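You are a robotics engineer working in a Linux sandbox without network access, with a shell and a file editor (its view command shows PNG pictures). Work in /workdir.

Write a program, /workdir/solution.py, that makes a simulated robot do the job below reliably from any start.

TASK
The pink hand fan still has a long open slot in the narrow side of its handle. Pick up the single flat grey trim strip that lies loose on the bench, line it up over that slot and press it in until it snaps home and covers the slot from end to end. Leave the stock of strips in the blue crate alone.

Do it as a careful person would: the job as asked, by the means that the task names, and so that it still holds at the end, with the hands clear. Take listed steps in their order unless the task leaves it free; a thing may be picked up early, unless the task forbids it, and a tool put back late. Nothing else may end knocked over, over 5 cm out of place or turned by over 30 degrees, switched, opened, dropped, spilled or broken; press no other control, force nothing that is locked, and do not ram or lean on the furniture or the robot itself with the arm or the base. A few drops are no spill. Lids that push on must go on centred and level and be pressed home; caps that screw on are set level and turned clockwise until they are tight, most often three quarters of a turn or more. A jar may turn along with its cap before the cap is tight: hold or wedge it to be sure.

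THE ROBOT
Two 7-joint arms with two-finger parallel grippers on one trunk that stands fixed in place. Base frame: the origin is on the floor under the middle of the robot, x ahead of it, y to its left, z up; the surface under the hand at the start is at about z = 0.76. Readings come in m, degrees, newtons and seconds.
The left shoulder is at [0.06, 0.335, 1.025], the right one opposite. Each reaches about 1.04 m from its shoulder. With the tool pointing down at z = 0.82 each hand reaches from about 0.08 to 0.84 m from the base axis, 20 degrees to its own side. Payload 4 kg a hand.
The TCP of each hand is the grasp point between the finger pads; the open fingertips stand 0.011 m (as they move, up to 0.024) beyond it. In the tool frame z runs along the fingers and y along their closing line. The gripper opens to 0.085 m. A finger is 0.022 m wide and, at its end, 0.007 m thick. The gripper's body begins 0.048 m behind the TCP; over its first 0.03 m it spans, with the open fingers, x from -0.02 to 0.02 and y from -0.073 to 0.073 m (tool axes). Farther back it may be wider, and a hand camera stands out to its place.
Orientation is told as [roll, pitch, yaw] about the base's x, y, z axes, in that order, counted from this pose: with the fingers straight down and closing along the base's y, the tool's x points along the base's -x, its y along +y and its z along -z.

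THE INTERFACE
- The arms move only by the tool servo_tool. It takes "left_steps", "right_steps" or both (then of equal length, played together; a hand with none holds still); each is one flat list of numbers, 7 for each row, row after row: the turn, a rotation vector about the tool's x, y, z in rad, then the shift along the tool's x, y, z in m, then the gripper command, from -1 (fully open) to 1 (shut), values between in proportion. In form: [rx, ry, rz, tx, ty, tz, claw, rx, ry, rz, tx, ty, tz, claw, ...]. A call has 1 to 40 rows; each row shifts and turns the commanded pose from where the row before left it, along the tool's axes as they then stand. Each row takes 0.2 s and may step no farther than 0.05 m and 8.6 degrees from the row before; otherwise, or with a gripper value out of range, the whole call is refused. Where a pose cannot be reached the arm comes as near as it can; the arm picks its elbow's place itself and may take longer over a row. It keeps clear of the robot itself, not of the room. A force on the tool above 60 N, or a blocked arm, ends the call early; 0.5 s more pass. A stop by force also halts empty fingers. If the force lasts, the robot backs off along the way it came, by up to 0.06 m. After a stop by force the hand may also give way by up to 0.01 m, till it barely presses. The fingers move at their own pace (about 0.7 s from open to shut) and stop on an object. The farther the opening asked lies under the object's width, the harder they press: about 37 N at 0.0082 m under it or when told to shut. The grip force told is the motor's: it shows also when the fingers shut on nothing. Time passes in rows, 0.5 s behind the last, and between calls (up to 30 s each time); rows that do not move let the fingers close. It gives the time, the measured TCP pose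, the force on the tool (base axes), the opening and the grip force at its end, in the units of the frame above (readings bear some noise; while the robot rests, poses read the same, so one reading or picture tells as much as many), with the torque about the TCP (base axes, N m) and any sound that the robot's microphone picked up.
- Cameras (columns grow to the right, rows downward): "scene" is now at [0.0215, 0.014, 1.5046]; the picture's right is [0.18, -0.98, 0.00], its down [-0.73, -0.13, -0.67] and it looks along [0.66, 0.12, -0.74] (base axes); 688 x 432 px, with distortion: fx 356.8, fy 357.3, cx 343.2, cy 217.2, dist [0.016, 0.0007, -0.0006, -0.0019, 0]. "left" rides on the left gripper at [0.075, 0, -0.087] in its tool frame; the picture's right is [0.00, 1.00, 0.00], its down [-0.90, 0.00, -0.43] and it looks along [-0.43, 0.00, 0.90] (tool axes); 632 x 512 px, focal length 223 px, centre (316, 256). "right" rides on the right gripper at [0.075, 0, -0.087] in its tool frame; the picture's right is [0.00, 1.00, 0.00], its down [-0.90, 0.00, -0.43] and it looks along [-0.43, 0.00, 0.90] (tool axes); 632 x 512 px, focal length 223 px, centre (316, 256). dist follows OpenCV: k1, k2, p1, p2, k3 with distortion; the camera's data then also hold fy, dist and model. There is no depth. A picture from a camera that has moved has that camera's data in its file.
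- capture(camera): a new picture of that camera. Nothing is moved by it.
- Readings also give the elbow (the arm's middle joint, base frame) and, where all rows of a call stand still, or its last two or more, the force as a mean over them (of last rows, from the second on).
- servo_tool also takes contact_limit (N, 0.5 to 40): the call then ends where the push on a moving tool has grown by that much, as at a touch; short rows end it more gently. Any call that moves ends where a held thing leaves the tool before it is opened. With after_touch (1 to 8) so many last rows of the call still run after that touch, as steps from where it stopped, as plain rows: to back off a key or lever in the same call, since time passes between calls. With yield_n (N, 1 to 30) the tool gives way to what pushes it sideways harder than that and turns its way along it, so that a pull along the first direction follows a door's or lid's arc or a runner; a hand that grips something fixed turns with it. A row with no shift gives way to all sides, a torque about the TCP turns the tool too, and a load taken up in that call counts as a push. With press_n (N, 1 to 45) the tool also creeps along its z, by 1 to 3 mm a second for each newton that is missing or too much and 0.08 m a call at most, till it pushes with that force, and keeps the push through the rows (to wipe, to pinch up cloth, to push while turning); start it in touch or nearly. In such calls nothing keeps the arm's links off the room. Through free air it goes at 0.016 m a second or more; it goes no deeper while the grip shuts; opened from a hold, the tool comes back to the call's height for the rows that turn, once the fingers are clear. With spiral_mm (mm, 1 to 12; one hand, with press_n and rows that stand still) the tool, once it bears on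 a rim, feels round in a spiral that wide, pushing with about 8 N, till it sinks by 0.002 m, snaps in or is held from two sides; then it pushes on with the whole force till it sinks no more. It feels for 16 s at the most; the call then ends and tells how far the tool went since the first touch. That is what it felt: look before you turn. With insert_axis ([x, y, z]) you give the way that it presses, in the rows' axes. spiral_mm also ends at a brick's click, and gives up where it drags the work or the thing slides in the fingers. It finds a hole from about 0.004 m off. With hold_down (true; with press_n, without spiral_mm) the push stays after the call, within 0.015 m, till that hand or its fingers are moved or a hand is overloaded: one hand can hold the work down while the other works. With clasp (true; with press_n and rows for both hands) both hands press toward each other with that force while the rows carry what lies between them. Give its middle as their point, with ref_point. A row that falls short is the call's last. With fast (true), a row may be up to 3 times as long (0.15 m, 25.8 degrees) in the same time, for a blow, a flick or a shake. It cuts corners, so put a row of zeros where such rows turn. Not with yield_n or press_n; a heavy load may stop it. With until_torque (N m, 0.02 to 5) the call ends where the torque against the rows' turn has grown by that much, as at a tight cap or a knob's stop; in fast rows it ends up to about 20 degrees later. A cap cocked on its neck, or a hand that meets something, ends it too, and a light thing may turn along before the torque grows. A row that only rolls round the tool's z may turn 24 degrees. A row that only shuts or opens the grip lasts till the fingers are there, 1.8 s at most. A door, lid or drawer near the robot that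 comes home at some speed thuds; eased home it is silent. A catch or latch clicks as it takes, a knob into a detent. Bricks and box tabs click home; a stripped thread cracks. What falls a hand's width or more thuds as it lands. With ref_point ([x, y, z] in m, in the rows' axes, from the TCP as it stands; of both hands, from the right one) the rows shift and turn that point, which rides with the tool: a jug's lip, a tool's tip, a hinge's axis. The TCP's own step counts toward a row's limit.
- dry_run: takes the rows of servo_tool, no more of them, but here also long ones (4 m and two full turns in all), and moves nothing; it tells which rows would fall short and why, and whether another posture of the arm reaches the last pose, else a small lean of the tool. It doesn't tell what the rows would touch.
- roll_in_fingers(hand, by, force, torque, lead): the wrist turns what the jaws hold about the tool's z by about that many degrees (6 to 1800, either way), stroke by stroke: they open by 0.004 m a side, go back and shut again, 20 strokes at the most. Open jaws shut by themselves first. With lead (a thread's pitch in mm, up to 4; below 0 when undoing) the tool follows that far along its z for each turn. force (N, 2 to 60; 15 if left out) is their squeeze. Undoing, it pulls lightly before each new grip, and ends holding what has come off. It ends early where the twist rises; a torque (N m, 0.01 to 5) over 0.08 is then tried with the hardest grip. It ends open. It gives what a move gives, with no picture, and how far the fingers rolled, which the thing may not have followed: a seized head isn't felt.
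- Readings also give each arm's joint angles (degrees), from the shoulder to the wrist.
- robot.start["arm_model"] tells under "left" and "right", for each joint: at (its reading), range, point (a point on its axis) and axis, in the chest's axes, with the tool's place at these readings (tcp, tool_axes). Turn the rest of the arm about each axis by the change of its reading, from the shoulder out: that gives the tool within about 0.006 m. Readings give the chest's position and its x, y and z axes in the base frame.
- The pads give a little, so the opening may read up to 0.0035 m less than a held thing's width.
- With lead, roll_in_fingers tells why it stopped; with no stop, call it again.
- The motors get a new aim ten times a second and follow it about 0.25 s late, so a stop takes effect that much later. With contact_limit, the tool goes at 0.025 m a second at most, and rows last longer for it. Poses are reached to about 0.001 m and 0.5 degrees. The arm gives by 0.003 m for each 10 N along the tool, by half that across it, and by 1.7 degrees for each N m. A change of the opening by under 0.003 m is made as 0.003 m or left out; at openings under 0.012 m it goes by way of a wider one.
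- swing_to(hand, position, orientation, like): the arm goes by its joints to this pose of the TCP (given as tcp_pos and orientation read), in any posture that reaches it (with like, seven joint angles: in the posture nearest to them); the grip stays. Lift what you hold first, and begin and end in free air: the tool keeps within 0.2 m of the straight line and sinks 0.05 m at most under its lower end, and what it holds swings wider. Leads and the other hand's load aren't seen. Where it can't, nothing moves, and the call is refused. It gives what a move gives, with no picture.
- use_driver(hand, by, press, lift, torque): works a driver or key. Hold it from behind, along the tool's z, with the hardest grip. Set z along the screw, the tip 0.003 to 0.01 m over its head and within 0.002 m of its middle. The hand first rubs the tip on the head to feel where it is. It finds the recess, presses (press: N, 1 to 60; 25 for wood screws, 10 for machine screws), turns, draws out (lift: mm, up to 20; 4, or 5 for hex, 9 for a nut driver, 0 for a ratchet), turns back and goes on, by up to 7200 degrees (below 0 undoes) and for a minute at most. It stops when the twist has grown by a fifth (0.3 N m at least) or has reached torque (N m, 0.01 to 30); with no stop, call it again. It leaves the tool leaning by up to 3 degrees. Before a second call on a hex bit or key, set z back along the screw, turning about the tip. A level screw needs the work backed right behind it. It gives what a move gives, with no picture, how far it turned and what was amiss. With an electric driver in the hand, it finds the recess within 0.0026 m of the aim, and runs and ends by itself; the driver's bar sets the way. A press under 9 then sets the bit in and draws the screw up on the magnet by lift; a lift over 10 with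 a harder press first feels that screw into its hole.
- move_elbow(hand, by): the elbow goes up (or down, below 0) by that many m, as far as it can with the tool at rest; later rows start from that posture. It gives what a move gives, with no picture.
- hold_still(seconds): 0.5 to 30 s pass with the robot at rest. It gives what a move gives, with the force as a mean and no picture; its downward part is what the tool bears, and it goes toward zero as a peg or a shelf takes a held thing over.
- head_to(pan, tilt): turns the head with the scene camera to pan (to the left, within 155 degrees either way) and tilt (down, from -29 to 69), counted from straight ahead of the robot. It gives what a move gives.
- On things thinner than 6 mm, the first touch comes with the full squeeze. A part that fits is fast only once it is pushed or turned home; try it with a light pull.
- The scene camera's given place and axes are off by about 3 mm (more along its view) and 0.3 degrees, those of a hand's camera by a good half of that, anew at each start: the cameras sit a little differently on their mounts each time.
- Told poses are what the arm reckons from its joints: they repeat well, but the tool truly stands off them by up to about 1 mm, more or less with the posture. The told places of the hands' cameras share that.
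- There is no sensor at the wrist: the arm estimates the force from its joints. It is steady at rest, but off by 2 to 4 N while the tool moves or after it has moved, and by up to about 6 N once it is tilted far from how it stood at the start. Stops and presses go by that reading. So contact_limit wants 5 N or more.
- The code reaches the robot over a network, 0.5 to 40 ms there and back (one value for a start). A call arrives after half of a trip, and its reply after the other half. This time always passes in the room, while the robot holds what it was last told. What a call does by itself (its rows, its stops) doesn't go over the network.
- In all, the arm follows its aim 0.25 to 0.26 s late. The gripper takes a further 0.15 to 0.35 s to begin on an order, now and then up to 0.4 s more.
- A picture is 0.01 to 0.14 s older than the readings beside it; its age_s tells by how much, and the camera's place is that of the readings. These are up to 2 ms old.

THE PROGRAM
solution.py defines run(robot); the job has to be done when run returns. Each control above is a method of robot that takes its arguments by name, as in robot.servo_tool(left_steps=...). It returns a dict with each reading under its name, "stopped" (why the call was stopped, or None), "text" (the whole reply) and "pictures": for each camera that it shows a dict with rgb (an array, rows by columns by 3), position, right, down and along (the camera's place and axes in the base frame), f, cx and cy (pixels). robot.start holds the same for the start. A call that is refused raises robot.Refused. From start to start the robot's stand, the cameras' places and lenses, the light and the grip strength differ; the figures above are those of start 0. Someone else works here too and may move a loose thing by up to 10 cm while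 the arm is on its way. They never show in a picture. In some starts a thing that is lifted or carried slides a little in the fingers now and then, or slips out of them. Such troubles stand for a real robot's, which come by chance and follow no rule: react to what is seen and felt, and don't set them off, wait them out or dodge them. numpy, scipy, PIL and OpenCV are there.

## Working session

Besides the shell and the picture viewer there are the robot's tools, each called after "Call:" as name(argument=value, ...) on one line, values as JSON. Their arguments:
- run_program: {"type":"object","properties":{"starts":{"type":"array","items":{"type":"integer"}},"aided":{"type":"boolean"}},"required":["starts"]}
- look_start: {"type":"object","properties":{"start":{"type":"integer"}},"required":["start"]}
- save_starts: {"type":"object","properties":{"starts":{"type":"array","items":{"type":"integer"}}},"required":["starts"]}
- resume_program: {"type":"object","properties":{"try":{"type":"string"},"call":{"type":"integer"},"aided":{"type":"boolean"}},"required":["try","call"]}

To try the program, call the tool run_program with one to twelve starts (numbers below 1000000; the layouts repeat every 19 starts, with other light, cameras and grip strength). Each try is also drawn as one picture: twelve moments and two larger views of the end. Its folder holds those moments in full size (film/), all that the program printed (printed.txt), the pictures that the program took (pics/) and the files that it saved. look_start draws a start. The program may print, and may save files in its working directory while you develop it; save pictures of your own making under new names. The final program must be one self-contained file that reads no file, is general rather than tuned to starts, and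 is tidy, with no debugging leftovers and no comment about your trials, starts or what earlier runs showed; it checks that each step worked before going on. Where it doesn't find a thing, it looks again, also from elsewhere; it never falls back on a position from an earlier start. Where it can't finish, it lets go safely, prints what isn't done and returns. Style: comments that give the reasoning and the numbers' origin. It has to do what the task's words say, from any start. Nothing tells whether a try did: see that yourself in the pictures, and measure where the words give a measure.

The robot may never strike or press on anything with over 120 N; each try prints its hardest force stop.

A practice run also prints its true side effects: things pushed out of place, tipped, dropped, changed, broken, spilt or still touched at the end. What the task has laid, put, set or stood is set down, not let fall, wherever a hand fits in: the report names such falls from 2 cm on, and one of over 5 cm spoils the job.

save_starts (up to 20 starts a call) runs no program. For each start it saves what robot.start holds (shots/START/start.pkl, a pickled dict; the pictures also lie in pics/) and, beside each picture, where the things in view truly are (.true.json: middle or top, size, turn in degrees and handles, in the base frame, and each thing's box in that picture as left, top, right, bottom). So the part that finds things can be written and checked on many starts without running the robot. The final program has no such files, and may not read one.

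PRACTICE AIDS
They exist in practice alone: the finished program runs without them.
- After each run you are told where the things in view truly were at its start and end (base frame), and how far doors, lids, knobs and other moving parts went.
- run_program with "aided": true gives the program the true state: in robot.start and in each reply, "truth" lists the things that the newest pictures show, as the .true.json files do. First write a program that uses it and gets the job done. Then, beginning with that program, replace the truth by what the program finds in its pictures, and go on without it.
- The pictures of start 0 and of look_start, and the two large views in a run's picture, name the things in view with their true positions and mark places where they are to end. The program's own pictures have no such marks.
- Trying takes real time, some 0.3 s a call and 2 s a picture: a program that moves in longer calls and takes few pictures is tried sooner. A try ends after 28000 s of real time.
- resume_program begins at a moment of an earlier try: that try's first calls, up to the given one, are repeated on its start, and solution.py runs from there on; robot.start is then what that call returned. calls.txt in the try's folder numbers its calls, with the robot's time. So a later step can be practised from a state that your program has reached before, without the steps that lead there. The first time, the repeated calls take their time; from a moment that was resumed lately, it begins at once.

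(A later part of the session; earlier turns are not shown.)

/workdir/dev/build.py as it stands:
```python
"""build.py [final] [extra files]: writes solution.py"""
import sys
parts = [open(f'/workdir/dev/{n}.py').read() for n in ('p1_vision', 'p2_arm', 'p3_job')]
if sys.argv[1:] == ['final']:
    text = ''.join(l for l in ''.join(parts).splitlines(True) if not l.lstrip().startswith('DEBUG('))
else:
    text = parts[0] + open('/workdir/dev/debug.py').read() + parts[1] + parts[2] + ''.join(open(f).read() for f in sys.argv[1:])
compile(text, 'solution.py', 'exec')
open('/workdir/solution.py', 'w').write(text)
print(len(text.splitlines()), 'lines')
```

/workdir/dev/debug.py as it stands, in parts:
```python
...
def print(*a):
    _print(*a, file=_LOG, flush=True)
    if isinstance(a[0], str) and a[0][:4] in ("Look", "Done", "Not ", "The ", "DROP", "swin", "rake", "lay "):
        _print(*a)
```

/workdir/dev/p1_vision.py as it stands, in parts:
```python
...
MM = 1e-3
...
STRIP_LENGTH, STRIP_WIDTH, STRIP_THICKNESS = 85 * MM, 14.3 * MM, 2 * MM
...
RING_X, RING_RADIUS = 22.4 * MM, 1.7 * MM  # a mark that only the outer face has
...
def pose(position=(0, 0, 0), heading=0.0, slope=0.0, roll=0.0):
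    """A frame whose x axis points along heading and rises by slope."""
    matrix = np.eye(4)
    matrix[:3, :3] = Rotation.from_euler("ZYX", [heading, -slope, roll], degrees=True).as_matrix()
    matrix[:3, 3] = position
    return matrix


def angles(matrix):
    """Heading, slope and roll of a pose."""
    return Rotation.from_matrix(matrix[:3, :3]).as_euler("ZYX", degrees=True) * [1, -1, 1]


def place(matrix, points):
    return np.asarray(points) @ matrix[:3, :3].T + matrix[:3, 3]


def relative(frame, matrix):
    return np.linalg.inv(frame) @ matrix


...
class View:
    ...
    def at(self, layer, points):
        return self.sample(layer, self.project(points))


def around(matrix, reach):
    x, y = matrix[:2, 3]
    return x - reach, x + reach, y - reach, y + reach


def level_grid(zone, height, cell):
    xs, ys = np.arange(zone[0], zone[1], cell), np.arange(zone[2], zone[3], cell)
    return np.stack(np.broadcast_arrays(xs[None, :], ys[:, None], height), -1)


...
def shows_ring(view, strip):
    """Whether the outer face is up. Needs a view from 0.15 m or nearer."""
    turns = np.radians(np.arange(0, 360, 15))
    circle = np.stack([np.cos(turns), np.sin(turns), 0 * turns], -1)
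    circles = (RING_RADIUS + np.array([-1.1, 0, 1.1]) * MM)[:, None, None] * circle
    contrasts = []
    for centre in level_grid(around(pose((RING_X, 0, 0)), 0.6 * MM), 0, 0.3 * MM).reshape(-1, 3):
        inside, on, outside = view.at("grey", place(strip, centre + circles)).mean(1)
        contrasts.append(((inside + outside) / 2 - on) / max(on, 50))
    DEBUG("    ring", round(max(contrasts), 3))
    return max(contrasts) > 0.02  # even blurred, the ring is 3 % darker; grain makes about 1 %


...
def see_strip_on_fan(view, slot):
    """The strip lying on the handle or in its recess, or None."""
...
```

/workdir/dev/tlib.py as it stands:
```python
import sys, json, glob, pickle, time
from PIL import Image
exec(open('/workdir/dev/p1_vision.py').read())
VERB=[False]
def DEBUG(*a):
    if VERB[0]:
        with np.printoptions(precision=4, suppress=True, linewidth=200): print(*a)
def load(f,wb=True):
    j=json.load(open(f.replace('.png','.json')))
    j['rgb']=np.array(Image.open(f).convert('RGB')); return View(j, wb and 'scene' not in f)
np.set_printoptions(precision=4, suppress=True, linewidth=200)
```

```bash
cd /workdir && cat dev/p3_job.py
```

```text
# ------------------------------------------------------------------------------------------ job

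ROUNDS = 40                           # a strip that has slipped out may take three to get back
LEANS = (32, 38, 26, 44, 20, 50, 14)  # best first: camera over the strip; more lean, more reach
PEER_HEIGHT = 100 * MM                # the camera then takes in 0.3 m to each side
STRADDLE_OPENING = 23 * MM            # 4 mm spare on each side of the strip
TIP_CLEARANCE = 0.5 * MM              # the fingertips close this far over what the strip lies on
RELEASE_GAP = 2.5 * MM                # any nearer, a strip that tilts in the grip drags the fan
FAN_SWING = 21                        # shifts the handle's middle by 4 cm: both within the limits
FAN_PIVOT = 120 * MM                  # turned about here, the head's drag does not work its hinge
UNMOVED = (10 * MM, 10 * MM, 6)       # along, across, turned: twice what two views differ by
COVERING = (2.5 * MM, 2 * MM, 2)      # along, across, turned: the strip still hides the opening
IN_LINE = (45 * MM, 2 * MM, 2)        # the same but for a shift along the slot
LANDED = (0.6 * MM, 0.4 * MM, 0.6 * MM, 0.3)  # along, across, up, turned: about the arm's best
MOST_PUSH = 35                        # newtons; push fits need 30 at the most

# A hold is the hand's pose in the strip's frame. For seating, the strip is pinched at its middle.
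# To be moved or turned over it is pinched near an end, with the hand leaning far back from it.
MIDDLE_HOLDS = [pose((0, 0, -STRIP_THICKNESS), turn, lean) for lean in LEANS for turn in (0, 180)]
END_HOLDS = [pose(heading=turn) @ pose((-34 * MM, 0, -STRIP_THICKNESS), slope=50)
             for turn in (0, 180)]


def centred(hold):
    return pose((-hold[0, 3], 0, 0)) @ hold


class Job:
    def __init__(self, robot):
        self.robot, self.readings = robot, dict(robot.start)
        self.arm, self.idle_arm = Arm(self, "left"), Arm(self, "right")
        self.bench = BENCH_Z           # as the fingertips last felt it
        self.bare = []                 # where the strip could be laid down
        self.slot = self.strip = None  # their poses as last seen
        self.lie = None                # how the strip lay then
        self.grip = None               # the strip's pose in the hand frame while it is held
        self.missed = []               # hand poses at which a pinch has failed
        self.swung = 0                 # how far the fan has been turned aside
        self.misplaced = False         # seen askew from close by, or pressed in vain, as it lies
        self.snapped = False

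    def call(self, control, **arguments):
        reply = getattr(self.robot, control)(**arguments)
        DEBUG(*NOTES(control, reply))
        self.readings.update(reply)
        self.snapped |= "snap" in str(reply.get("heard"))
        return reply

    def choose(self, ways):
        """The first way, a list of hand poses, that an arm reaches; that arm takes over."""
        for arm in (self.arm, self.idle_arm):
            for way in ways:
                if all(arm.reaches(hand) for hand in way):
                    if arm is not self.arm:
                        self.arm.park()
                        self.arm, self.idle_arm = arm, self.arm
                    return way
        return None

    # Finding things

    def survey(self, pan):
        """A picture of the whole bench from the head, with the arms out of the way."""
        self.arm.park()
        self.idle_arm.park()
        self.call("head_to", pan=pan, tilt=45)
        return View(self.call("capture", camera="scene")["pictures"]["scene"])

    def places_to_look(self, likely, candidates):
        """The likely places; then wherever the head, turned anew, sees something like the thing."""
        yield from likely
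        for pan in (0, 20, -20):
            for score, guess in candidates(self.survey(pan), BENCH_ZONE, 3 * MM)[:3]:
                if score > 0.55:
                    yield guess

    def peer_at(self, near):
        """Views of a place from above and from both sides, as the fingers hide some of each."""
        for sideways in (0, 0.07, -0.07):
            self.arm.rise(self.bench + PEER_HEIGHT)
            way = self.choose([
                [pose((*near[:2, 3], self.bench + PEER_HEIGHT), arm.bearing(near[:3, 3]))
                 @ pose((-0.06, sideways, 0), slope=lean)]
                for arm in (self.arm, self.idle_arm) for lean in (32, 44, 56, 12)])
            if way:
                self.arm.opening = FULL_OPENING
                self.arm.move(*way)  # a view from short of the pose serves as well
                yield self.arm.look()

    def find_fan(self):
        for near in self.places_to_look([self.slot], fan_candidates):
            for view in self.peer_at(near):
                slot = see_slot(view, near, may_be_covered=True)
                if slot is not None:
                    return slot
        raise Unfinished("the fan is nowhere to be seen")

    def see_strip(self, view, near, lie):
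        if lie == "flat":
            return see_flat_strip(view, near)
        return (see_strip_on_fan if lie == "on the fan" else see_upright_on_fan)(view, self.slot)

    def find_strip(self):
        for near in self.places_to_look([self.strip, self.slot], strip_candidates):
            views = []
            for view in self.peer_at(near):
                views.append(view)
                for lie in ("flat", "on the fan", "upright on the fan"):
                    strip = self.see_strip(view, near, lie)
                    if strip is not None:
                        return lie, strip
            for see in (see_leaning_strip, see_upright_strip):
                for view in views:
                    strip = see(view, near)
                    if strip is not None:
                        return "unsettled", strip
        raise Unfinished("the strip is nowhere to be seen")

    # Picking up and laying down

    def misses(self, hand):
        return sum(agree(missed, hand, 10 * MM, 10 * MM, 10) for missed in self.missed)

    def choose_hold(self, holds, goals=()):
        """The first hold that can be taken where the strip lies and brought to the goal frames."""
        way = self.choose([
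            [raised(frame @ hold, lift)
             for frame in (self.strip, *goals) for lift in (0, CARRY_HEIGHT)]
            for hold in holds
            if self.misses(self.strip @ hold) < 3
            and (self.lie != "flat" or clears_fan(self.slot, self.strip @ hold, STRADDLE_OPENING))])
        DEBUG("hold", self.arm.side, way and angles(relative(self.strip, way[0])))
        return None if way is None else relative(self.strip, way[0])

    def check_strip(self, hold):
        view = self.arm.look()
        strip = self.see_strip(view, self.strip, self.lie)
        if strip is None or not agree(self.strip, strip, *UNMOVED):
            self.missed.append(self.strip @ hold)  # it may be this view that is at fault
            raise Setback("the strip is no longer where it lay")
        self.strip = strip
        return view

    def approach(self, hold):
        """Bring the fingers just over the strip; gives whether its outer face is up.

        The camera checks on the way, as someone may have moved strip or fan in the meantime.
        """
        over = hold if self.lie == "flat" else centred(hold)  # where the gripper hides neither end
        self.arm.hover(self.strip @ over)
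        slot = see_slot(self.check_strip(hold), self.slot)
        if slot is not None and not agree(self.slot, slot, *UNMOVED):
            raise Setback("the fan has been moved")
        self.arm.fingers(STRADDLE_OPENING)  # first, since open fingers might brush the fan
        self.arm.go(raised(self.strip @ over, 14 * MM), step=0.02)
        return shows_ring(self.check_strip(hold), self.strip)

    def over_rim(self, hand, gap):
        """A hand pose found by sight, set so high that a strip in it is gap above the rim.

        The height comes from the touch on the bench, since the camera's is off by millimetres.
        """
        rim = at_height(self.slot, self.bench + RIM_HEIGHT)
        return rim @ at_height(relative(self.slot, hand), gap + TIP_CLEARANCE)

    def pinch(self, hold):
        arm, bench, hand = self.arm, self.bench, self.strip @ hold
        if self.lie == "on the fan":
            # Feeling for the rim would roll the handle by its round shoulders, and fingers that
            # close too low drag the fan. So they begin high and go lower after each miss.
            gap = (0.6 - 0.3 * self.misses(hand)) * MM
            arm.land(self.over_rim(hand, gap), 1.5 * MM, MM, 0.25 * MM, 1)
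        else:
            arm.go(raised(hand, 12 * MM))
            bench = arm.touch_down(25 * MM)
            arm.go(raised(arm.hand(), TIP_CLEARANCE))
        self.misplaced = False
        arm.fingers(9 * MM)  # too wide to catch hold of a cable, or of the strip turned on edge
        DEBUG("  pinched", arm.reading("grip_width"), arm.reading("grasp_force"), "bench", bench)
        # Caught only by its bevel, as may happen on the fan, it reads narrow and would spring out.
        if not arm.holds(STRIP_WIDTH, 0.5 * MM if self.lie == "on the fan" else 2.5 * MM):
            self.missed.append(hand)
            arm.fingers(STRADDLE_OPENING)
            raise Setback("the fingers missed the strip")
        self.bench, self.grip = bench, np.linalg.inv(hold)
        arm.fingers(0)
        arm.go(raised(arm.hand(), 10 * MM), step=4 * MM)

    def lay_down(self, turn_over=False):
        """Lay the held strip on a bare place, crosswise, where it can be taken from either end.

        To turn it over, the hand tilts it up on its far end and past the vertical.
        """
        arm, hold = self.arm, np.linalg.inv(self.grip)
        from_far_end = pose((-STRIP_LENGTH / 2 - abs(hold[0, 3]), 0, -STRIP_THICKNESS),
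                            slope=angles(hold)[1])
        # Room counts for more than nearness: a strip that springs out of the grip can fly 0.12 m.
        here = arm.hand()[:3, 3]
        for point, _ in sorted(self.bare, key=lambda spot: (np.linalg.norm(spot[0] - here)
                                                            - 3 * min(spot[1], 0.15))):
            foot = pose((*point[:2], self.bench + 10 * MM), arm.bearing(point) - 90 * arm.sign)
            way = [foot @ pose(slope=-tilt) @ from_far_end
                   for tilt in (np.linspace(0, 105, 15) if turn_over else [0])]
            either_end = [raised(foot @ other, CARRY_HEIGHT) for other in MIDDLE_HOLDS[:2]]
            if (np.linalg.norm((foot - self.slot)[:2, 3]) > 0.2 and point[1] * arm.sign > 0.08
                    and all(arm.reaches(hand) for hand in way + either_end)):
                break
        else:
            raise Unfinished("there is no room to lay the strip down")
        DEBUG("lay down", turn_over, foot[:3, 3])
        arm.rise(self.bench + CARRY_HEIGHT)
        arm.go(at_height(way[0], self.bench + CARRY_HEIGHT), *way, step=0.02)
        if turn_over:
            arm.go(raised(arm.hand(), -7 * MM))
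        else:
            arm.touch_down(20 * MM)
        arm.fingers(40 * MM)
        self.strip, self.grip = foot, None

    def let_go(self):
        """Empty the hand, wherever a step has left off."""
        if self.grip is not None:
            self.strip = self.arm.hand() @ self.grip  # if it has slipped, it lies near here
            if self.arm.opening == 0:
                self.arm.fingers(0)  # emptied fingers take a moment to shut
                if self.arm.reading("grip_width") > STRIP_THICKNESS / 2:
                    try:
                        self.lay_down()
                    except Setback:
                        self.arm.unwind()
                        raise
            self.grip = None

    # Freeing a strip that cannot be pinched as it lies

    def lift_off(self, hold):
        """Take a strip that stands on the fan by its faces, and put it on the bench."""
        self.arm.go(self.over_rim(self.strip @ hold, 2 * MM), step=5 * MM)
        self.arm.fingers(0)
        DEBUG("  faces", self.arm.reading("grip_width"), self.arm.reading("grasp_force"))
        self.grip = np.linalg.inv(hold)
        self.lay_down()

    def choose_stroke(self):
        """A sweep across the strip, away from the fan if there is room to begin between them."""
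        strip = pose((*self.strip[:2, 3], self.bench), angles(self.strip)[0])
        toward_fan = np.sign(relative(strip, self.slot)[1, 3])
        strokes = [[strip @ pose((along * MM, side * across * MM, 0), turn, lean)
                    for across in (22, 0, -22)]
                   for side in (toward_fan, -toward_fan) for along in (0, -30, 30)
                   for lean in LEANS for turn in (0, 180)]
        return self.choose([stroke for stroke in strokes
                            if all(clears_fan(self.slot, hand, 0) for hand in stroke)])

    def rake(self, stroke):
        """Sweep the shut fingertips over the bench: that lays the strip flat and shifts it."""
        DEBUG("rake", relative(self.strip, stroke[0])[:3, 3], angles(stroke[0]))
        arm = self.arm
        arm.hover(stroke[0])
        arm.fingers(0)
        arm.go(raised(stroke[0], 20 * MM), step=0.02)
        height = arm.touch_down(30 * MM) + TIP_CLEARANCE
        arm.move(at_height(arm.hand(), height), at_height(stroke[-1], height), step=5 * MM,
                 contact_limit=8)

    def swing_fan_aside(self):
        """Take the fan by its butt and swing the handle away from the strip, about the head."""
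        turn = FAN_SWING * np.sign(relative(self.slot, self.strip)[1, 3])
        # The fingers stay higher than a strip on its edge, and well behind the fan's button.
        level = pose((*self.slot[:2, 3], self.bench + 20 * MM), angles(self.slot)[0])
        way = self.choose([[level @ pose((FAN_PIVOT, 0, 0), part)
                            @ pose((-28 * MM - FAN_PIVOT, 0, 0), slope=lean)
                            for part in np.linspace(0, turn, 5)] for lean in LEANS])
        if way is None or abs(self.swung + turn) > FAN_SWING:
            raise Unfinished("no hand can get at the strip without upsetting the fan")
        DEBUG("swing", turn)
        arm = self.arm
        arm.hover(way[0])
        arm.fingers(HANDLE_WIDTH + 18 * MM)
        if arm.move(way[0], step=5 * MM, contact_limit=8):
            raise Setback("the fingers met something above the fan's butt")
        arm.fingers(HANDLE_WIDTH - 4 * MM)
        if arm.holds(HANDLE_WIDTH):
            arm.move(*way, step=5 * MM)
            self.swung += turn
        arm.fingers(HANDLE_WIDTH + 18 * MM)

    # Seating

    def measure_grip(self, view, kind, doubt):
        """Where the strip sits in the fingers; it may have slid there since the last look."""
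        strip, share = fit(view, self.arm.hand() @ self.grip, STRIP_ENDS, kind, doubt)
        if share < 0.5 or not self.arm.holds(STRIP_WIDTH):
            raise Setback("the strip does not sit right in the fingers")
        self.grip = relative(self.arm.hand(), strip)
        DEBUG("  grip", np.linalg.inv(self.grip)[:3, 3] * 1e3, angles(np.linalg.inv(self.grip)))

    def seat(self):
        """Line the held strip up over the slot and let it drop in."""
        arm = self.arm

        def lined_up():
            return self.slot @ np.linalg.inv(self.grip)

        # A halt behind the fan, where the strip shows against the bench and the slot is in view.
        behind = pose(place(pose(heading=angles(self.slot)[0]), (-0.11, 0, 0)))
        arm.rise(self.bench + CARRY_HEIGHT)
        arm.go(behind @ at_height(lined_up(), self.bench + CARRY_HEIGHT), step=0.02)
        view = arm.look()
        self.measure_grip(view, ON_BENCH, (8, 3, 3, 1, 1.5, 0.2))
        slot = see_slot(view, self.slot, may_be_covered=True)
        if slot is None or not agree(self.slot, slot, *UNMOVED):
            raise Setback("the fan is no longer where it lay")

        hover = self.over_rim(lined_up(), 8 * MM)
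        arm.go(behind @ hover, hover, step=0.02)
        for _ in range(10):
            view = arm.look()
            slot = fit_handle(view, self.slot, HANDLE_ENDS)
            if slot is None:
                raise Setback("the fan is not under the strip")
            self.slot = slot
            self.measure_grip(view, IN_HAND, (6, 2, 0.5, 1, 0.1, 0.1))
            target = self.over_rim(lined_up(), RELEASE_GAP)
            DEBUG("  off", (relative(pose(target[:3, 3], angles(target)[0]), arm.hand())[:3, 3] * 1e3).round(2), round(angles(arm.hand())[0] - angles(target)[0], 2))
            # Half of what the bevel of the recess still guides in.
            if arm.is_at(target, 0.9 * MM, 0.7 * MM, MM, 0.5):
                break
            arm.land(target, *LANDED)
        else:
            raise Setback("the strip could not be lined up")
        self.release()

    def shift_home(self, hold):
        """Carry a strip that was in line with the slot the rest of the way along it."""
        self.arm.land(self.over_rim(self.slot @ hold, RELEASE_GAP), *LANDED)
        self.release()
        self.arm.go(self.over_rim(self.slot @ centred(hold), 14 * MM))

    def release(self):
        self.arm.fingers(20 * MM)
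        self.strip, self.grip = self.slot, None
        self.arm.go(raised(self.arm.hand(), 12 * MM), step=4 * MM)

    def covers_slot(self):
        """Whether the strip lies over the slot from end to end; None if it is not made out."""
        self.arm.fingers(60 * MM)
        view = self.arm.look()
        slot = fit_handle(view, self.slot)
        strip = None if slot is None else see_strip_on_fan(view, slot)
        DEBUG("  covers", strip is not None and ((relative(slot, strip)[:3, 3] * 1e3).round(2), angles(relative(slot, strip)).round(2)))
        return None if strip is None else agree(slot, strip, *COVERING)

    def press(self):
        """Push on the strip's middle with shut fingertips, ever harder, till it snaps."""
        arm = self.arm
        covers = self.covers_slot()
        if covers is None:
            raise Setback("the strip is not made out on the slot")
        if not covers:
            self.misplaced = True
            raise Setback("the strip lies askew on the slot")
        arm.fingers(0)
        unloaded = arm.reading("wrist_force")
        arm.touch_down(20 * MM)
        pushed = np.zeros(3)
        for _ in range(14):
            force = arm.reading("wrist_force") - unloaded
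            DEBUG("  press", force, arm.hand()[:3, 3], round((arm.hand()[2, 3] - self.bench) * 1e3, 1))
            if self.snapped or force[2] > MOST_PUSH:
                break
            # The arm gives, so 4 mm add about 4 N. It gives aslant, too; yielding to the sideways
            # force keeps that from tipping the fan.
            shift = np.r_[0.2 * force[:2], -4] * MM
            pushed += shift
            if arm.move(pose(shift) @ arm.hand(), step=MM):
                break
        relaxed = pose(-pushed) @ arm.hand()
        arm.move(relaxed, raised(relaxed, 15 * MM), step=4 * MM)
        if not self.snapped:
            self.misplaced = True
            raise Setback("the strip did not snap in")

    # The whole

    def advance(self):
        """One round: see how things lie, and take the strip as far as it will go from there."""
        self.slot = self.find_fan()
        self.lie, self.strip = self.find_strip()
        DEBUG("found", self.lie, self.strip[:3, 3], angles(self.strip), "slot", self.slot[:3, 3], angles(self.slot))
        if self.lie == "upright on the fan":
            hold = self.choose_hold(MIDDLE_HOLDS)
            if hold is not None:
                self.approach(hold)
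                self.lift_off(hold)
                return
        elif self.lie != "unsettled":
            # A strip in line with the slot has sunk in at one end, and only the other stands proud.
            covering = agree(self.slot, self.strip, *COVERING)
            half_sunk = agree(self.slot, self.strip, *IN_LINE) and not covering
            along = 31 * MM * np.sign(relative(self.slot, self.strip)[0, 3]) if half_sunk else 0
            holds = [pose((along, 0, 0)) @ hold for hold in MIDDLE_HOLDS]
            hold = self.choose_hold(holds, goals=[self.slot])
            if hold is not None and self.approach(hold):
                if half_sunk:
                    self.pinch(hold)
                    self.shift_home(hold)
                elif self.misplaced or not covering:
                    self.pinch(hold)
                    self.seat()
                self.press()
                return
            hold = self.choose_hold(END_HOLDS)
            if hold is not None:
                face_up = self.approach(hold)
                self.pinch(hold)
                self.lay_down(turn_over=not face_up)
                return
        if "on the fan" in self.lie:
            raise Unfinished("no hand gets hold of the strip, which lies loose on the fan")
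        stroke = self.choose_stroke()
        if stroke is None:
            self.swing_fan_aside()
        else:
            self.rake(stroke)

    def work(self):
        view = self.survey(pan=0)
        self.slot = fan_candidates(view, BENCH_ZONE, 3 * MM)[0][1]
        self.strip = strip_candidates(view, BENCH_ZONE, 3 * MM)[0][1]
        self.bare = bare_places(view, self.strip)
        for done in range(ROUNDS):
            try:
                if done:
                    self.let_go()
                    self.arm.unwind()
                self.advance()
            except Setback as setback:
                print("Looking again:", setback)
            if self.snapped:
                return
        raise Unfinished(f"it did not snap in within {ROUNDS} rounds")


def run(robot):
    job = Job(robot)
    try:
        job.work()
        if job.covers_slot():
            print("Done: the strip has snapped home and covers the slot.")
        else:
            print("The strip has snapped in, but it is not seen to cover the slot.")
    except (Unfinished, Setback, robot.Refused) as reason:
        print("Not done: the strip is not pressed into the slot, because", reason)
    try:
        job.let_go()
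    except (Unfinished, Setback, robot.Refused):
        job.arm.move(at_height(job.arm.hand(), job.bench), step=5 * MM, contact_limit=5)
        job.arm.opening = STRADDLE_OPENING
        job.arm.move(job.arm.hand())
    job.arm.park()
```

```bash
cd /workdir && sed -n 75,125p dev/p1_vision.py; cat dev/x_askew.py; cat dev/t_ring5.py; cat dev/debug.py
```

```text
    miss = relative(pose(first[:3, 3], angles(first)[0]), second)
    return abs(miss[0, 3]) < along and abs(miss[1, 3]) < across and abs(angles(miss)[0]) < turn


# --------------------------------------------------------------------------------------- vision

class View:
    """A picture with its camera, split into the layers in which the parts stand out."""

    def __init__(self, picture, shows_gripper=False):
        self.picture = picture
        self.position = np.asarray(picture["position"], float)
        self.axes = np.array([picture[name] for name in ("right", "down", "along")], float)
        rgb, gain = picture["rgb"].astype(np.float32), np.ones(3, np.float32)
        if shows_gripper:
            # Its body, a slightly bluish black at the picture's foot, tells the colour cast.
            rows, columns = rgb.shape[:2]
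            cast = rgb[-rows // 8:, columns * 4 // 9:columns * 5 // 9].mean((0, 1))
            gain = np.float32([0.98, 1, 1.03]) * cast[1] / cast
        red, green, blue = np.moveaxis(np.minimum(rgb * gain, 255), 2, 0)
        other = np.maximum(red, green)
        # Highlights are clipped and so have no cast; they keep their blue, or they'd turn yellow.
        kept_blue = np.maximum(blue, rgb[..., 2] * gain[2] ** (1 - (rgb[..., 2] / 255) ** 3))
        self.layers = {
            "grey": (red + green + blue) / 3,
            "red": red,
            "blue": blue,
            "pale": np.minimum(red, blue),  # fan and strip, but not the red, green or blue things
            "bluish": kept_blue - other,    # the strip, but not the white, pink or green things
            # The same with the camera's gamma undone, so that an edge shows where it truly is.
            "tint": 255 * ((blue / 255) ** 2.2 - (other / 255) ** 2.2),
        }

    def project(self, points):
        x, y, z = np.moveaxis((points - self.position) @ self.axes.T, -1, 0)
        x, y = x / np.maximum(z, 0.01), y / np.maximum(z, 0.01)
        lens = self.picture
        if lens.get("dist") is not None:
            k1, k2, p1, p2, k3 = lens["dist"]
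            r2 = x * x + y * y
            gain = 1 + r2 * (k1 + r2 * (k2 + r2 * k3))
            x, y = (x * gain + 2 * p1 * x * y + p2 * (r2 + 2 * x * x),
                    y * gain + 2 * p2 * x * y + p1 * (r2 + 2 * y * y))
        return np.stack([lens["cx"] + lens["f"] * x,
                         lens["cy"] + lens.get("fy", lens["f"]) * y], -1)

    def sample(self, layer, pixels):
        """The layer at a 2-D array of pixel positions; 0 outside the picture."""
        pixels = np.clip(pixels, -1e4, 1e4).astype(np.float32)
        return cv2.remap(self.layers[layer], pixels[..., 0], pixels[..., 1], cv2.INTER_CUBIC)



_fs = Job.find_strip
def _find_strip(self):
    lie, strip = _fs(self)
    if lie == "on the fan" and agree(self.slot, strip, 3 * MM, 2 * MM, 4):
        r = relative(self.slot, strip)
        strip = self.slot @ pose(r[:3, 3], np.clip(angles(r)[0], -1.9, 1.9))
    return lie, strip
Job.find_strip = _find_strip
exec(open('/workdir/dev/t_cov.py').read().split("if __name__")[0])
from multiprocessing import Pool
import os
cv2.setNumThreads(1)
def get(a):
    f,st=a; v=load(f)
    slot=see_slot(v,pose((*v.position[:2],0.8024)),True)
    if slot is None: return None
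    s=see_strip_on_fan(v,slot)
    return None if s is None else (f,st,s)
if not os.path.exists('dev/onfanring.pkl'):
    items=[]
    for d in sorted(glob.glob('runs/0[2-5]*_start*')):
        for p,fan,st,nxt in logged(d):
            if any(k.startswith('    ring') for k in nxt) and any('on fan? strip' in k or 'on fan? 0' in k for k in nxt): items.append((p,st and st[2]))
    items+=[(f'runs/050_start92058/pics/{n}_left.png',3) for n in (119,133,147,160,174,189,202,215)]
    print(len(items),flush=True)
    pickle.dump([r for r in Pool(2).map(get,items) if r],open('dev/onfanring.pkl','wb'))
A=[(load(f),t,s,f) for f,t,s in pickle.load(open('dev/onfanring.pkl','rb'))]
B=[(load(f),up,s,f) for f,up,s in pickle.load(open('/workdir/dev/ringposes.pkl','rb'))]
turns = np.radians(np.arange(0, 360, 15))
circle = np.stack([np.cos(turns), np.sin(turns), 0 * turns], -1)
circles = (RING_RADIUS + np.array([-1.1, 0, 1.1]) * MM)[:, None, None] * circle
def ring(view,strip,rx=0.6,ry=0.6):
    cs=[]
    for c in level_grid((RING_X-rx*MM,RING_X+rx*MM+1e-6,-ry*MM,ry*MM+1e-6),0,0.3*MM).reshape(-1,3):
        i,o,u=view.at("grey", place(strip, c + circles)).mean(1); cs.append(((i+u)/2-o)/max(o,50))
    return max(cs)
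def anchor(view,strip):
    grid=level_grid((CUTOUT_X-4*MM,CUTOUT_X+4*MM,-5*MM,5*MM),0,0.25*MM)
    b=view.at("blue",place(strip,grid)); w=np.maximum(np.median(b)*0.8-b,0)
    c=(grid*w[...,None]).sum((0,1))/max(w.sum(),1e-6)
    return strip@pose(c-[CUTOUT_X,0,0]),(c-[CUTOUT_X,0,0])[:2]*1e3
V={'now':lambda v,s:ring(v,s),'wide':lambda v,s:ring(v,s,1.8,0.9),'anch':lambda v,s:ring(v,anchor(v,s)[0]),'anch.9':lambda v,s:ring(v,anchor(v,s)[0],0.9,0.9)}
rows=[(t,f[5:],[round(float(fn(v,s)),3) for fn in V.values()],anchor(v,s)[1].round(1)) for v,t,s,f in A]
print(list(V))
for r in sorted(rows,key=lambda r:r[2][0]):
    if min(r[2])<0.05: print(r)
print(len(rows))
for n,fn in V.items():
    print(n,'bench up',np.sort([fn(v,s) for v,up,s,f in B if up])[:4].round(3),'down',np.sort([fn(v,s) for v,up,s,f in B if not up])[-4:].round(3))
print(np.array([anchor(v,s)[1] for v,up,s,f in B]).mean(0),np.array([anchor(v,s)[1] for v,up,s,f in B]).std(0))


def DEBUG(*a):
    if a:
        with np.printoptions(precision=4, suppress=True, linewidth=200):
            print(*a)


CALLS = [0]
JOINTS = True


def NOTES(control, reply):
    CALLS[0] += 1
    out = []
    if reply.get("heard"):
        out += ["  HEARD", reply["heard"], reply.get("t")]
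    if control in ("servo_tool", "swing_to", "move_elbow") and JOINTS:
        out += ["      J", CALLS[0], reply.get("left_tcp_pos"), reply.get("left_orientation"), reply.get("left_joint angles"), reply.get("left_elbow"), str(reply.get("text"))[:0]]
    if control == "capture":
        out += [f" [{CALLS[0]}] picture"]
        for t in reply.get("truth") or []:
            if t["name"] in ("trim strip", "screwless hand fan"):
                out += ["| TRUE", t["name"][-5:], t["centre"], t["yaw"], t["tilt"], t["foot_top_z"]]
    return out


# dev only: the log goes to a file, so that the reply stays short
_LOG = open("log.txt", "w")
_print = print
def print(*a):
    _print(*a, file=_LOG, flush=True)
    if isinstance(a[0], str) and a[0][:4] in ("Look", "Done", "Not ", "The ", "DROP", "swin", "rake", "lay "):
        _print(*a)
```

```bash
cd /workdir && timeout 550 python3 dev/t_ring5.py 2>&1 | tail -30; ls runs/052*/pics | head -50; cat runs/052*/log.txt | grep -v "^      J" | head -60
```

```text
(3.0, '041_start36/pics/157_right.png', [0.036, 0.036, 0.005, 0.013], array([-2.2, -0.6]))
(1.0, '031_start5/pics/043_left.png', [0.041, 0.041, 0.032, 0.041], array([-0.5, -0.4]))
(5.0, '030_start12/pics/148_left.png', [0.042, 0.042, 0.041, 0.041], array([-0.4, -0.1]))
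(5.0, '030_start10/pics/127_left.png', [0.044, 0.044, 0.041, 0.043], array([-0.7, -0.2]))
(5.0, '030_start10/pics/142_left.png', [0.044, 0.044, 0.03, 0.042], array([-0.4, -1. ]))
(None, '052_start92058/pics/139_left.png', [0.046, 0.123, 0.085, 0.118], array([ 0.3, -0.4]))
(1.0, '032_start5/pics/044_left.png', [0.049, 0.049, 0.035, 0.049], array([-0.7,  0. ]))
(1.0, '029_start5/pics/128_left.png', [0.051, 0.051, 0.032, 0.046], array([-0.8, -0.1]))
(3.0, '030_start5/pics/067_left.png', [0.051, 0.051, 0.046, 0.051], array([-0.6,  0. ]))
(1.0, '029_start5/pics/109_left.png', [0.053, 0.053, 0.045, 0.054], array([-0.8, -0.4]))
(3.0, '030_start5/pics/044_left.png', [0.054, 0.054, 0.047, 0.053], array([-0.9,  0. ]))
(1.0, '029_start12/pics/183_left.png', [0.056, 0.056, 0.044, 0.056], array([-0.9,  0.2]))
(3.0, '029_start12/pics/147_left.png', [0.066, 0.066, 0.044, 0.061], array([-1.1,  0.2]))
(1.0, '032_start10/pics/043_left.png', [0.075, 0.075, 0.048, 0.069], array([-0.8, -0.2]))
(3.0, '029_start2/pics/137_left.png', [0.078, 0.078, 0.01, 0.01], array([-0.5,  2.6]))
(5.0, '030_start10/pics/044_left.png', [0.079, 0.079, 0.03, 0.061], array([-1.5, -0.4]))
(3.0, '028_start10/pics/042_left.png', [0.08, 0.08, 0.024, 0.053], array([-0.5, -1. ]))
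(1.0, '041_start26/pics/043_left.png', [0.08, 0.08, 0.048, 0.073], array([-0.6,  0.3]))
(3.0, '044_start35/pics/068_left.png', [0.083, 0.083, 0.035, 0.079], array([-0.5, -1. ]))
(3.0, '044_start31/pics/068_left.png', [0.087, 0.087, 0.006, 0.014], array([-0.8, -1.4]))
(10.0, '029_start12/pics/203_left.png', [0.093, 0.093, 0.023, 0.063], array([-0.9, -1.6]))
(3.0, '044_start25/pics/096_left.png', [0.093, 0.093, 0.023, 0.07], array([-0.6, -1.2]))
(3.0, '041_start37/pics/146_left.png', [0.1, 0.1, 0.006, 0.043], array([-0.6,  1.6]))
(3.0, '029_start0/pics/066_left.png', [0.118, 0.118, 0.009, 0.03], array([-0.8,  1.6]))
154
now bench up [0.032 0.032 0.034 0.035] down [0.011 0.011 0.012 0.012]
wide bench up [0.032 0.032 0.034 0.035] down [0.012 0.012 0.013 0.016]
anch bench up [0.029 0.031 0.031 0.032] down [0.01  0.01  0.011 0.014]
anch.9 bench up [0.031 0.033 0.034 0.034] down [0.011 0.012 0.012 0.016]
[-0.8092  0.0393] [0.1035 0.0658]
129_scene.json
129_scene.png
131_left.json
131_left.png
133_left.json
133_left.png
136_left.json
136_left.png
139_left.json
139_left.png
142_left.json
142_left.png
146_left.json
146_left.png
150_left.json
150_left.png
152_left.json
152_left.png
154_left.json
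154_left.png
157_left.json
157_left.png
161_left.json
161_left.png
164_left.json
164_left.png
179_left.json
179_left.png
181_left.json
181_left.png
185_right.json
185_right.png
188_right.json
188_right.png
200_right.json
200_right.png
202_right.json
202_right.png
208_right.json
208_right.png
211_right.json
211_right.png
219_right.json
219_right.png
222_right.json
222_right.png
234_left.json
234_left.png
237_left.json
237_left.png
 [4] picture
 [6] picture
  fan? 0.84 [ 0.801  -0.076   0.8024] -19.999999999999993
    fit 120 red 0.42 [-7.65  1.69 11.05  0.03  0.02  0.    0.28]
    fit 152 grey 0.96 [ 2.75  0.12 -1.41  1.27 -0.03 -0.    0.02]
 [8] picture
  flat? 0.42 [ 0.791 -0.084  0.762] 160.0
    fit 132 grey 0.4 [-2.21 -1.39 -8.64 -1.49  0.    0.    0.27]
    cutout [-0.  1.]
  flat? 0.41 [ 1.0445 -0.1425  0.762 ] 0.0
    fit 132 grey 0.36 [-0.2  -1.48 -1.68 -1.78  0.02 -0.01 -0.72]
    cutout [-6. 16.]
  flat? 0.39 [ 0.8435 -0.09    0.762 ] 160.0
  on fan? strip_t 0.82 [ 0.8047 -0.0769  0.8031] -15.724479498284241
    fit 132 bluish 0.65 [-2.08  0.4   1.45  0.17 -0.09  0.    0.18]
    cutout [158.  -0.]
found on the fan [ 0.8027 -0.0759  0.8045] [-16.8216   3.1629  -0.1796] slot [ 0.8037 -0.0769  0.8011] [-18.7245   3.1672  -0.0745]
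hold left [-0. 32.  0.]
 [10] picture
  on fan? strip_t 0.83 [ 0.8027 -0.0759  0.8031] -15.724479498284241
    fit 132 bluish 0.7 [ 1.05  0.03  0.28 -0.15  0.07 -0.02  0.02]
    cutout [155.   0.]
  fan? 0.84 [ 0.8017 -0.0749  0.8024] -19.999999999999993
    fit 120 red 0.39 [-4.85  0.57  5.33 -0.12 -0.    0.    0.09]
  fan? 0.56 [ 0.9917 -0.1349  0.8024] 165.0
    fit 120 red 0.49 [ 4.91 -2.56  3.94  6.64 -0.04  0.02  1.09]
 [13] picture
  on fan? strip_t 0.77 [ 0.8047 -0.0769  0.8031] -15.724479498284241
    fit 132 bluish 0.82 [-2.07  0.02  1.62  0.14 -0.17 -0.03  0.36]
    cutout [126.  -2.]
    ring 0.001
hold left [ 0. 50. -0.]
 [16] picture
  on fan? strip_t 0.84 [ 0.8037 -0.0759  0.8031] -15.724479498284241
    fit 132 bluish 0.95 [-0.2  -0.17  0.08  0.05 -0.07 -0.02  0.18]
    cutout [68. -1.]
  fan? 0.83 [ 0.8017 -0.0749  0.8024] -19.999999999999993
    fit 120 red 0.38 [-1.31 -0.99  7.24  0.22  0.01 -0.    0.18]
  fan? 0.56 [ 0.9917 -0.1329  0.8024] 165.0
    fit 120 red 0.49 [ 4.89 -2.7   2.39  6.53 -0.05  0.02  1.2 ]
 [19] picture
  on fan? strip_t 0.67 [ 0.8057 -0.0769  0.8031] -15.724479498284241
  on fan? strip_t 0.37 [ 0.8987 -0.0999  0.8031] 47.27552050171577
  on fan? strip_t 0.21 [ 0.8537 -0.1509  0.8031] -6.724479498284239
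  on fan? strip_t 0.14 [0.7897 0.0161 0.8031] -63.72447949828424
Looking again: the strip is no longer where it lay
  unwind [-27.7   6.7 -15.6  98.6   1.6  74.9 112. ] [ -9.9   5.8   3.6  99.   -0.2  75.1 113.6]
 [22] picture
  fan? 0.83 [ 0.8017 -0.0769  0.8024] -19.999999999999993
    fit 120 red 0.45 [-9.35  1.57 15.3   0.08  0.02  0.    0.44]
    fit 152 grey 0.97 [ 2.05  0.48 -0.41  1.3  -0.01 -0.   -0.08]
 [24] picture
  flat? 0.62 [ 0.878 -0.276  0.762] 0.0
    fit 132 grey 0.25 [  8.21 -10.75 -12.9    3.36  -0.24  -0.07  -0.01]
    cutout [ -2. -18.]
  flat? 0.44 [ 0.8   -0.084  0.762] 160.0
    fit 132 grey 0.24 [-3.41 -3.12 -2.61 -1.27  0.01  0.    0.36]
    cutout [-1.  2.]
  flat? 0.42 [ 0.8525 -0.0885  0.762 ] 160.0
    fit 132 grey 0.16 [ 2.22  3.75  5.19 -0.48 -0.03 -0.    0.13]
```

```bash
cd /workdir && cat > dev/t_ring6.py <<'EOF'
exec(open('/workdir/dev/t_cov.py').read().split("if __name__")[0])
turns = np.radians(np.arange(0, 360, 15))
circle = np.stack([np.cos(turns), np.sin(turns), 0 * turns], -1)
circles = (RING_RADIUS + np.array([-1.1, 0, 1.1]) * MM)[:, None, None] * circle
def ring(view,strip,rx=0.6,ry=0.6):
    cs=[]
    for c in level_grid((RING_X-rx*MM,RING_X+rx*MM+1e-6,-ry*MM,ry*MM+1e-6),0,0.3*MM).reshape(-1,3):
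        i,o,u=view.at("grey", place(strip, c + circles)).mean(1); cs.append((((i+u)/2-o)/max(o,50),(c[0]-RING_X)*1e3,c[1]*1e3))
    return np.round(max(cs),3)
slot=pose([ 0.8037,-0.0769,0.8011],-18.7245,3.1672,-0.0745)
for n in (136,139,142,146,152,154,157):
    v=load(f'runs/052_start92058/pics/{n}_left.png')
    s=see_strip_on_fan(v,slot)
    if s is None: print(n,None); continue
    print(n,v.position.round(3),ring(v,s),ring(v,s,1.8,0.9),ring(v,s,3,1.5))
EOF
python3 dev/t_ring6.py 2>&1 | grep -v "fit\|cutout\|on fan"; grep -n "ring" runs/052*/log.txt | grep -v bearing
```

```text
136 [ 0.809 -0.076  1.007] [0.098 0.6   0.   ] [0.098 0.6   0.   ] [ 0.098  0.6   -0.   ]
139 [ 0.809 -0.078  0.956] [0.045 0.6   0.   ] [0.122 1.2   0.   ] [ 0.122  1.2   -0.   ]
142 [ 0.767 -0.066  1.003] [0.064 0.6   0.   ] [0.091 1.2   0.   ] [ 0.091  1.2   -0.   ]
146 None
152 [ 0.763 -0.055  0.999] [0.082 0.6   0.3  ] [0.082 0.6   0.3  ] [0.082 0.6   0.3  ]
154 [ 0.81  -0.08   1.005] [0.112 0.3   0.   ] [0.112 0.3   0.   ] [ 0.112  0.3   -0.   ]
157 [ 0.81  -0.078  0.955] [0.054 0.6   0.   ] [0.136 1.2   0.   ] [ 0.136  1.2   -0.   ]
38:    ring 0.001
96:    ring 0.005
114:    ring 0.029
173:    ring 0.003
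236:    ring 0.003
297:    ring 0.004
342:    ring 0.136
```

```bash
cd /workdir && python3 dev/t_ring6.py 2>&1 | head -20; sed -n 1,30p dev/t_cov.py; sed -n 1,20p runs/052*/calls.txt | cut -c1-200 | head -5; sed -n 126,145p runs/052*/calls.txt | cut -c1-160
```

```text
136 [ 0.809 -0.076  1.007] [0.098 0.6   0.   ] [0.098 0.6   0.   ] [ 0.098  0.6   -0.   ]
139 [ 0.809 -0.078  0.956] [0.045 0.6   0.   ] [0.122 1.2   0.   ] [ 0.122  1.2   -0.   ]
142 [ 0.767 -0.066  1.003] [0.064 0.6   0.   ] [0.091 1.2   0.   ] [ 0.091  1.2   -0.   ]
146 None
152 [ 0.763 -0.055  0.999] [0.082 0.6   0.3  ] [0.082 0.6   0.3  ] [0.082 0.6   0.3  ]
154 [ 0.81  -0.08   1.005] [0.112 0.3   0.   ] [0.112 0.3   0.   ] [ 0.112  0.3   -0.   ]
157 [ 0.81  -0.078  0.955] [0.054 0.6   0.   ] [0.136 1.2   0.   ] [ 0.136  1.2   -0.   ]
exec(open('dev/tlib.py').read())
import re
def logged(d):
    f=d+'/log.txt'
    try: txt=open(f).read().splitlines()
    except: txt=open(d+'/printed.txt').read().splitlines()
    pics=[p for p in sorted(glob.glob(d+'/pics/*.png')) if not p.split('/')[-1].startswith('000')]
    lines=[(i,l) for i,l in enumerate(txt) if '] picture' in l]
    if len(pics)!=len(lines): return
    for p,(i,l) in zip(pics,lines):
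        nxt=[]
        for k in txt[i+1:]:
            if '] picture' in k: break
            nxt.append(k)
        m=re.search(r'd fan \[(.*?)\] (\S+)',l); n=re.search(r'strip \[(.*?)\] (\S+) (\S+)',l)
        yield p,(m and (np.array(eval(m[1])),float(m[2]))),(n and (np.array(eval(n[1])),float(n[2]),float(n[3]))),nxt
if __name__=='__main__':
  for d in sorted(glob.glob('runs/02[68]_start*')):
    for p,fan,st,nxt in logged(d):
        if 'scene' in p or not fan or not any('fit 152' in k for k in nxt) or not any('fan? ' in k and 'on fan' not in k for k in nxt): continue
        v=load(p); true=pose(fan[0],fan[1])@pose((-0.0115,0,0.8024-fan[0][2]),slope=3.2)
        g=fan_candidates(v,around(true,0.25),2*MM)[0][1]@pose(slope=FAN_SLOPE)
        out=[]
        for guess,doubt in ((g,(6,6,3,3,.1,.1)),(raised(g,-2*MM),(6,6,0.7,3,.1,.1))):
            for layer in ('grey','red'):
                s,share=fit(v,guess,HANDLE_EDGE,(layer,-6),doubt); r=relative(true,s)
                out.append('%.2f %5.1f %5.1f %5.1f %4.1f'%(share,*(r[:3,3]*1e3),angles(r)[0]))
        print(p[5:],st and round(st[1]-fan[1]),' | '.join(out))
1 2.9 s servo_tool
2 5.7 s servo_tool
3 6.9 s head_to
4 6.9 s capture
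5 13.3 s servo_tool
126 206.6 s capture
127 209.9 s servo_tool
128 211.2 s servo_tool
129 211.2 s capture
130 212.5 s servo_tool
131 214.1 s servo_tool
132 214.1 s capture
133 217.3 s servo_tool
134 218.6 s servo_tool
135 218.6 s capture
136 220.1 s servo_tool
137 221.0 s servo_tool
138 221.9 s servo_tool
139 223.0 s servo_tool
140 223.7 s servo_tool
141 224.8 s servo_tool
142 225.6 s servo_tool
143 228.1 s servo_tool
144 228.8 s servo_tool
145 233.3 s servo_tool
```

```bash
cd /workdir && cat >> dev/t_ring6.py <<'EOF'
v=load('runs/052_start92058/pics/139_left.png')
s0=see_strip_on_fan(v,slot); print(s0[:3,3],angles(s0))
x,y=relative(slot,pose([0.8047,-0.0769,0.8031]))[:2,3]
g=slot@pose((x,y,STRIP_THICKNESS),3.0)
s=g@pose(np.array([-2.07,0.02,1.62])*MM,0.14,-0.17,-0.03); print(s[:3,3],angles(s))
print(ring(v,s),ring(v,s,1.8,0.9),ring(v,s,3,1.5))
print(shows_ring(v,s),shows_ring(v,s0))
print(level_grid(around(pose((RING_X, 0, 0)), 0.6 * MM), 0, 0.3 * MM)[...,0]*1e3)
EOF
python3 dev/t_ring6.py 2>&1 | tail -12; sed -n 125,140p dev/p1_vision.py
```

```text
146 None
152 [ 0.763 -0.055  0.999] [0.082 0.6   0.3  ] [0.082 0.6   0.3  ] [0.082 0.6   0.3  ]
154 [ 0.81  -0.08   1.005] [0.112 0.3   0.   ] [0.112 0.3   0.   ] [ 0.112  0.3   -0.   ]
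157 [ 0.81  -0.078  0.955] [0.054 0.6   0.   ] [0.136 1.2   0.   ] [ 0.136  1.2   -0.   ]
[ 0.8026 -0.0762  0.8047] [-15.5726   2.9826  -0.2749]
[ 0.8026 -0.0763  0.8047] [-15.5805   2.9884  -0.278 ]
[0.046 0.6   0.   ] [0.121 1.2   0.   ] [ 0.121  1.2   -0.   ]
False False
[[21.8 22.1 22.4 22.7]
 [21.8 22.1 22.4 22.7]
 [21.8 22.1 22.4 22.7]
 [21.8 22.1 22.4 22.7]]

    def at(self, layer, points):
        return self.sample(layer, self.project(points))


def around(matrix, reach):
    x, y = matrix[:2, 3]
    return x - reach, x + reach, y - reach, y + reach


def level_grid(zone, height, cell):
    xs, ys = np.arange(zone[0], zone[1], cell), np.arange(zone[2], zone[3], cell)
    return np.stack(np.broadcast_arrays(xs[None, :], ys[:, None], height), -1)


def stadium(x, y, length, width):
```

```bash
cd /workdir && python3 - <<'EOF'
p='dev/p1_vision.py'
s=open(p).read()
old='''    contrasts = []
    for centre in level_grid(around(pose((RING_X, 0, 0)), 0.6 * MM), 0, 0.3 * MM).reshape(-1, 3):
        inside, on, outside = view.at("grey", place(strip, centre + circles)).mean(1)
        contrasts.append(((inside + outside) / 2 - on) / max(on, 50))
    DEBUG("    ring", round(max(contrasts), 3))
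    return max(contrasts) > 0.02  # even blurred, the ring is 3 % darker; grain makes about 1 %
'''
new='''    # The strip's round ends fix it less well along its length than its sides do across it.
    shifts = level_grid(MM * np.array([-1.5, 1.6, -0.6, 0.7]), 0, 0.3 * MM).reshape(-1, 3)
    contrasts = []
    for centre in shifts + (RING_X, 0, 0):
        inside, on, outside = view.at("grey", place(strip, centre + circles)).mean(1)
        contrasts.append(((inside + outside) / 2 - on) / max(on, 50))
    DEBUG("    ring", round(max(contrasts), 3))
    return max(contrasts) > 0.022  # even blurred, the ring is 3 % darker; grain makes up to 1.5 %
'''
assert old in s
open(p,'w').write(s.replace(old,new))
EOF
cat dev/tlib.py
cat > dev/t_ring7.py <<'EOF'
exec(open('/workdir/dev/t_cov.py').read().split("if __name__")[0])
vals=[]
def DEBUG(*a):
    if a and a[0]=="    ring": vals.append(a[1])
A=[(load(f),t,s,f) for f,t,s in pickle.load(open('dev/onfanring.pkl','rb'))]
B=[(load(f),up,s,f) for f,up,s in pickle.load(open('/workdir/dev/ringposes.pkl','rb'))]
def val(v,s):
    shows_ring(v,s); return vals[-1]
print('bench up',np.sort([val(v,s) for v,up,s,f in B if up])[:6],sum(up for _,up,_,_ in B))
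print('down',np.sort([val(v,s) for v,up,s,f in B if not up])[-6:],sum(not up for _,up,_,_ in B))
for r in sorted((val(v,s),t,f) for v,t,s,f in A)[:25]: print(r)
EOF
python3 dev/t_ring7.py
```

```text
import sys, json, glob, pickle, time
from PIL import Image
exec(open('/workdir/dev/p1_vision.py').read())
VERB=[False]
def DEBUG(*a):
    if VERB[0]:
        with np.printoptions(precision=4, suppress=True, linewidth=200): print(*a)
def load(f,wb=True):
    j=json.load(open(f.replace('.png','.json')))
    j['rgb']=np.array(Image.open(f).convert('RGB')); return View(j, wb and 'scene' not in f)
np.set_printoptions(precision=4, suppress=True, linewidth=200)
bench up [0.032 0.032 0.034 0.035 0.035 0.036] 82
down [0.011 0.011 0.011 0.012 0.012 0.015] 36Traceback (most recent call last):
  File "/workdir/dev/t_ring7.py", line 11, in <module>
    for r in sorted((val(v,s),t,f) for v,t,s,f in A)[:25]: print(r)
             ~~~~~~^^^^^^^^^^^^^^^^^^^^^^^^^^^^^^^^^
TypeError: '<' not supported between instances of 'NoneType' and 'float'
```

```bash
cd /workdir && sed -i 's/(val(v,s),t,f) for v,t,s,f in A/(val(v,s),t or -1,f) for v,t,s,f in A/' dev/t_ring7.py && python3 dev/t_ring7.py && python3 dev/build.py dev/x_askew.py
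```

```text
bench up [0.032 0.032 0.034 0.035 0.035 0.036] 82
down [0.011 0.011 0.011 0.012 0.012 0.015] 36
(np.float32(0.004), 5.0, 'runs/030_start12/pics/088_left.png')
(np.float32(0.006), 5.0, 'runs/030_start0/pics/067_left.png')
(np.float32(0.007), 5.0, 'runs/030_start0/pics/090_left.png')
(np.float32(0.009), 5.0, 'runs/029_start0/pics/240_left.png')
(np.float32(0.013), 5.0, 'runs/029_start0/pics/147_left.png')
(np.float32(0.018), 5.0, 'runs/029_start0/pics/259_left.png')
(np.float32(0.024), 5.0, 'runs/030_start12/pics/110_left.png')
(np.float32(0.034), 5.0, 'runs/030_start12/pics/131_left.png')
(np.float32(0.036), 3.0, 'runs/041_start36/pics/157_right.png')
(np.float32(0.041), 1.0, 'runs/031_start5/pics/043_left.png')
(np.float32(0.042), 5.0, 'runs/030_start12/pics/148_left.png')
(np.float32(0.044), 5.0, 'runs/030_start10/pics/127_left.png')
(np.float32(0.044), 5.0, 'runs/030_start10/pics/142_left.png')
(np.float32(0.049), 1.0, 'runs/032_start5/pics/044_left.png')
(np.float32(0.051), 1.0, 'runs/029_start5/pics/128_left.png')
(np.float32(0.051), 3.0, 'runs/030_start5/pics/067_left.png')
(np.float32(0.053), 1.0, 'runs/029_start5/pics/109_left.png')
(np.float32(0.054), 3.0, 'runs/030_start5/pics/044_left.png')
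(np.float32(0.055), 3.0, 'runs/029_start5/pics/091_left.png')
(np.float32(0.056), 1.0, 'runs/029_start12/pics/183_left.png')
(np.float32(0.056), 5.0, 'runs/029_start0/pics/162_left.png')
(np.float32(0.056), 5.0, 'runs/030_start0/pics/163_left.png')
(np.float32(0.058), 4.0, 'runs/029_start12/pics/075_left.png')
(np.float32(0.058), 5.0, 'runs/028_start12/pics/059_left.png')
(np.float32(0.06), 3.0, 'runs/029_start12/pics/167_left.png')
1144 lines
```

Call:
resume_program(try="050_start92058", call=100)

```text
start 92058: the program ran to its end; ended at 354 s after 121 calls; force stops 0; side effects: none; picture: runs/053_start92058/film.png
truly, at the start (base frame, m): screwless hand fan middle [0.813, -0.079, 0.783], turned -18.0 degrees; charging cable middle [0.814, -0.17, 0.763]
truly, at the end (base frame, m): screwless hand fan middle [0.813, -0.08, 0.783], turned -18.0 degrees
truly, parts that move: fan head turns from 0 (shut) to 80 (open) degrees: 0.9 at the start, 0.9 to 0.9 on the way, 0.9 at the end; driver bit turns from 0 (shut) to 360 (open) degrees: -0 at the start, -0 to -0 on the way, -0 at the end
Looking again: the strip lies askew on the slot
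Looking again: the fingers missed the strip
Looking again: the strip lies askew on the slot
Looking again: the fingers missed the strip
Looking again: the strip lies askew on the slot
Done: the strip has snapped home and covers the slot.
```

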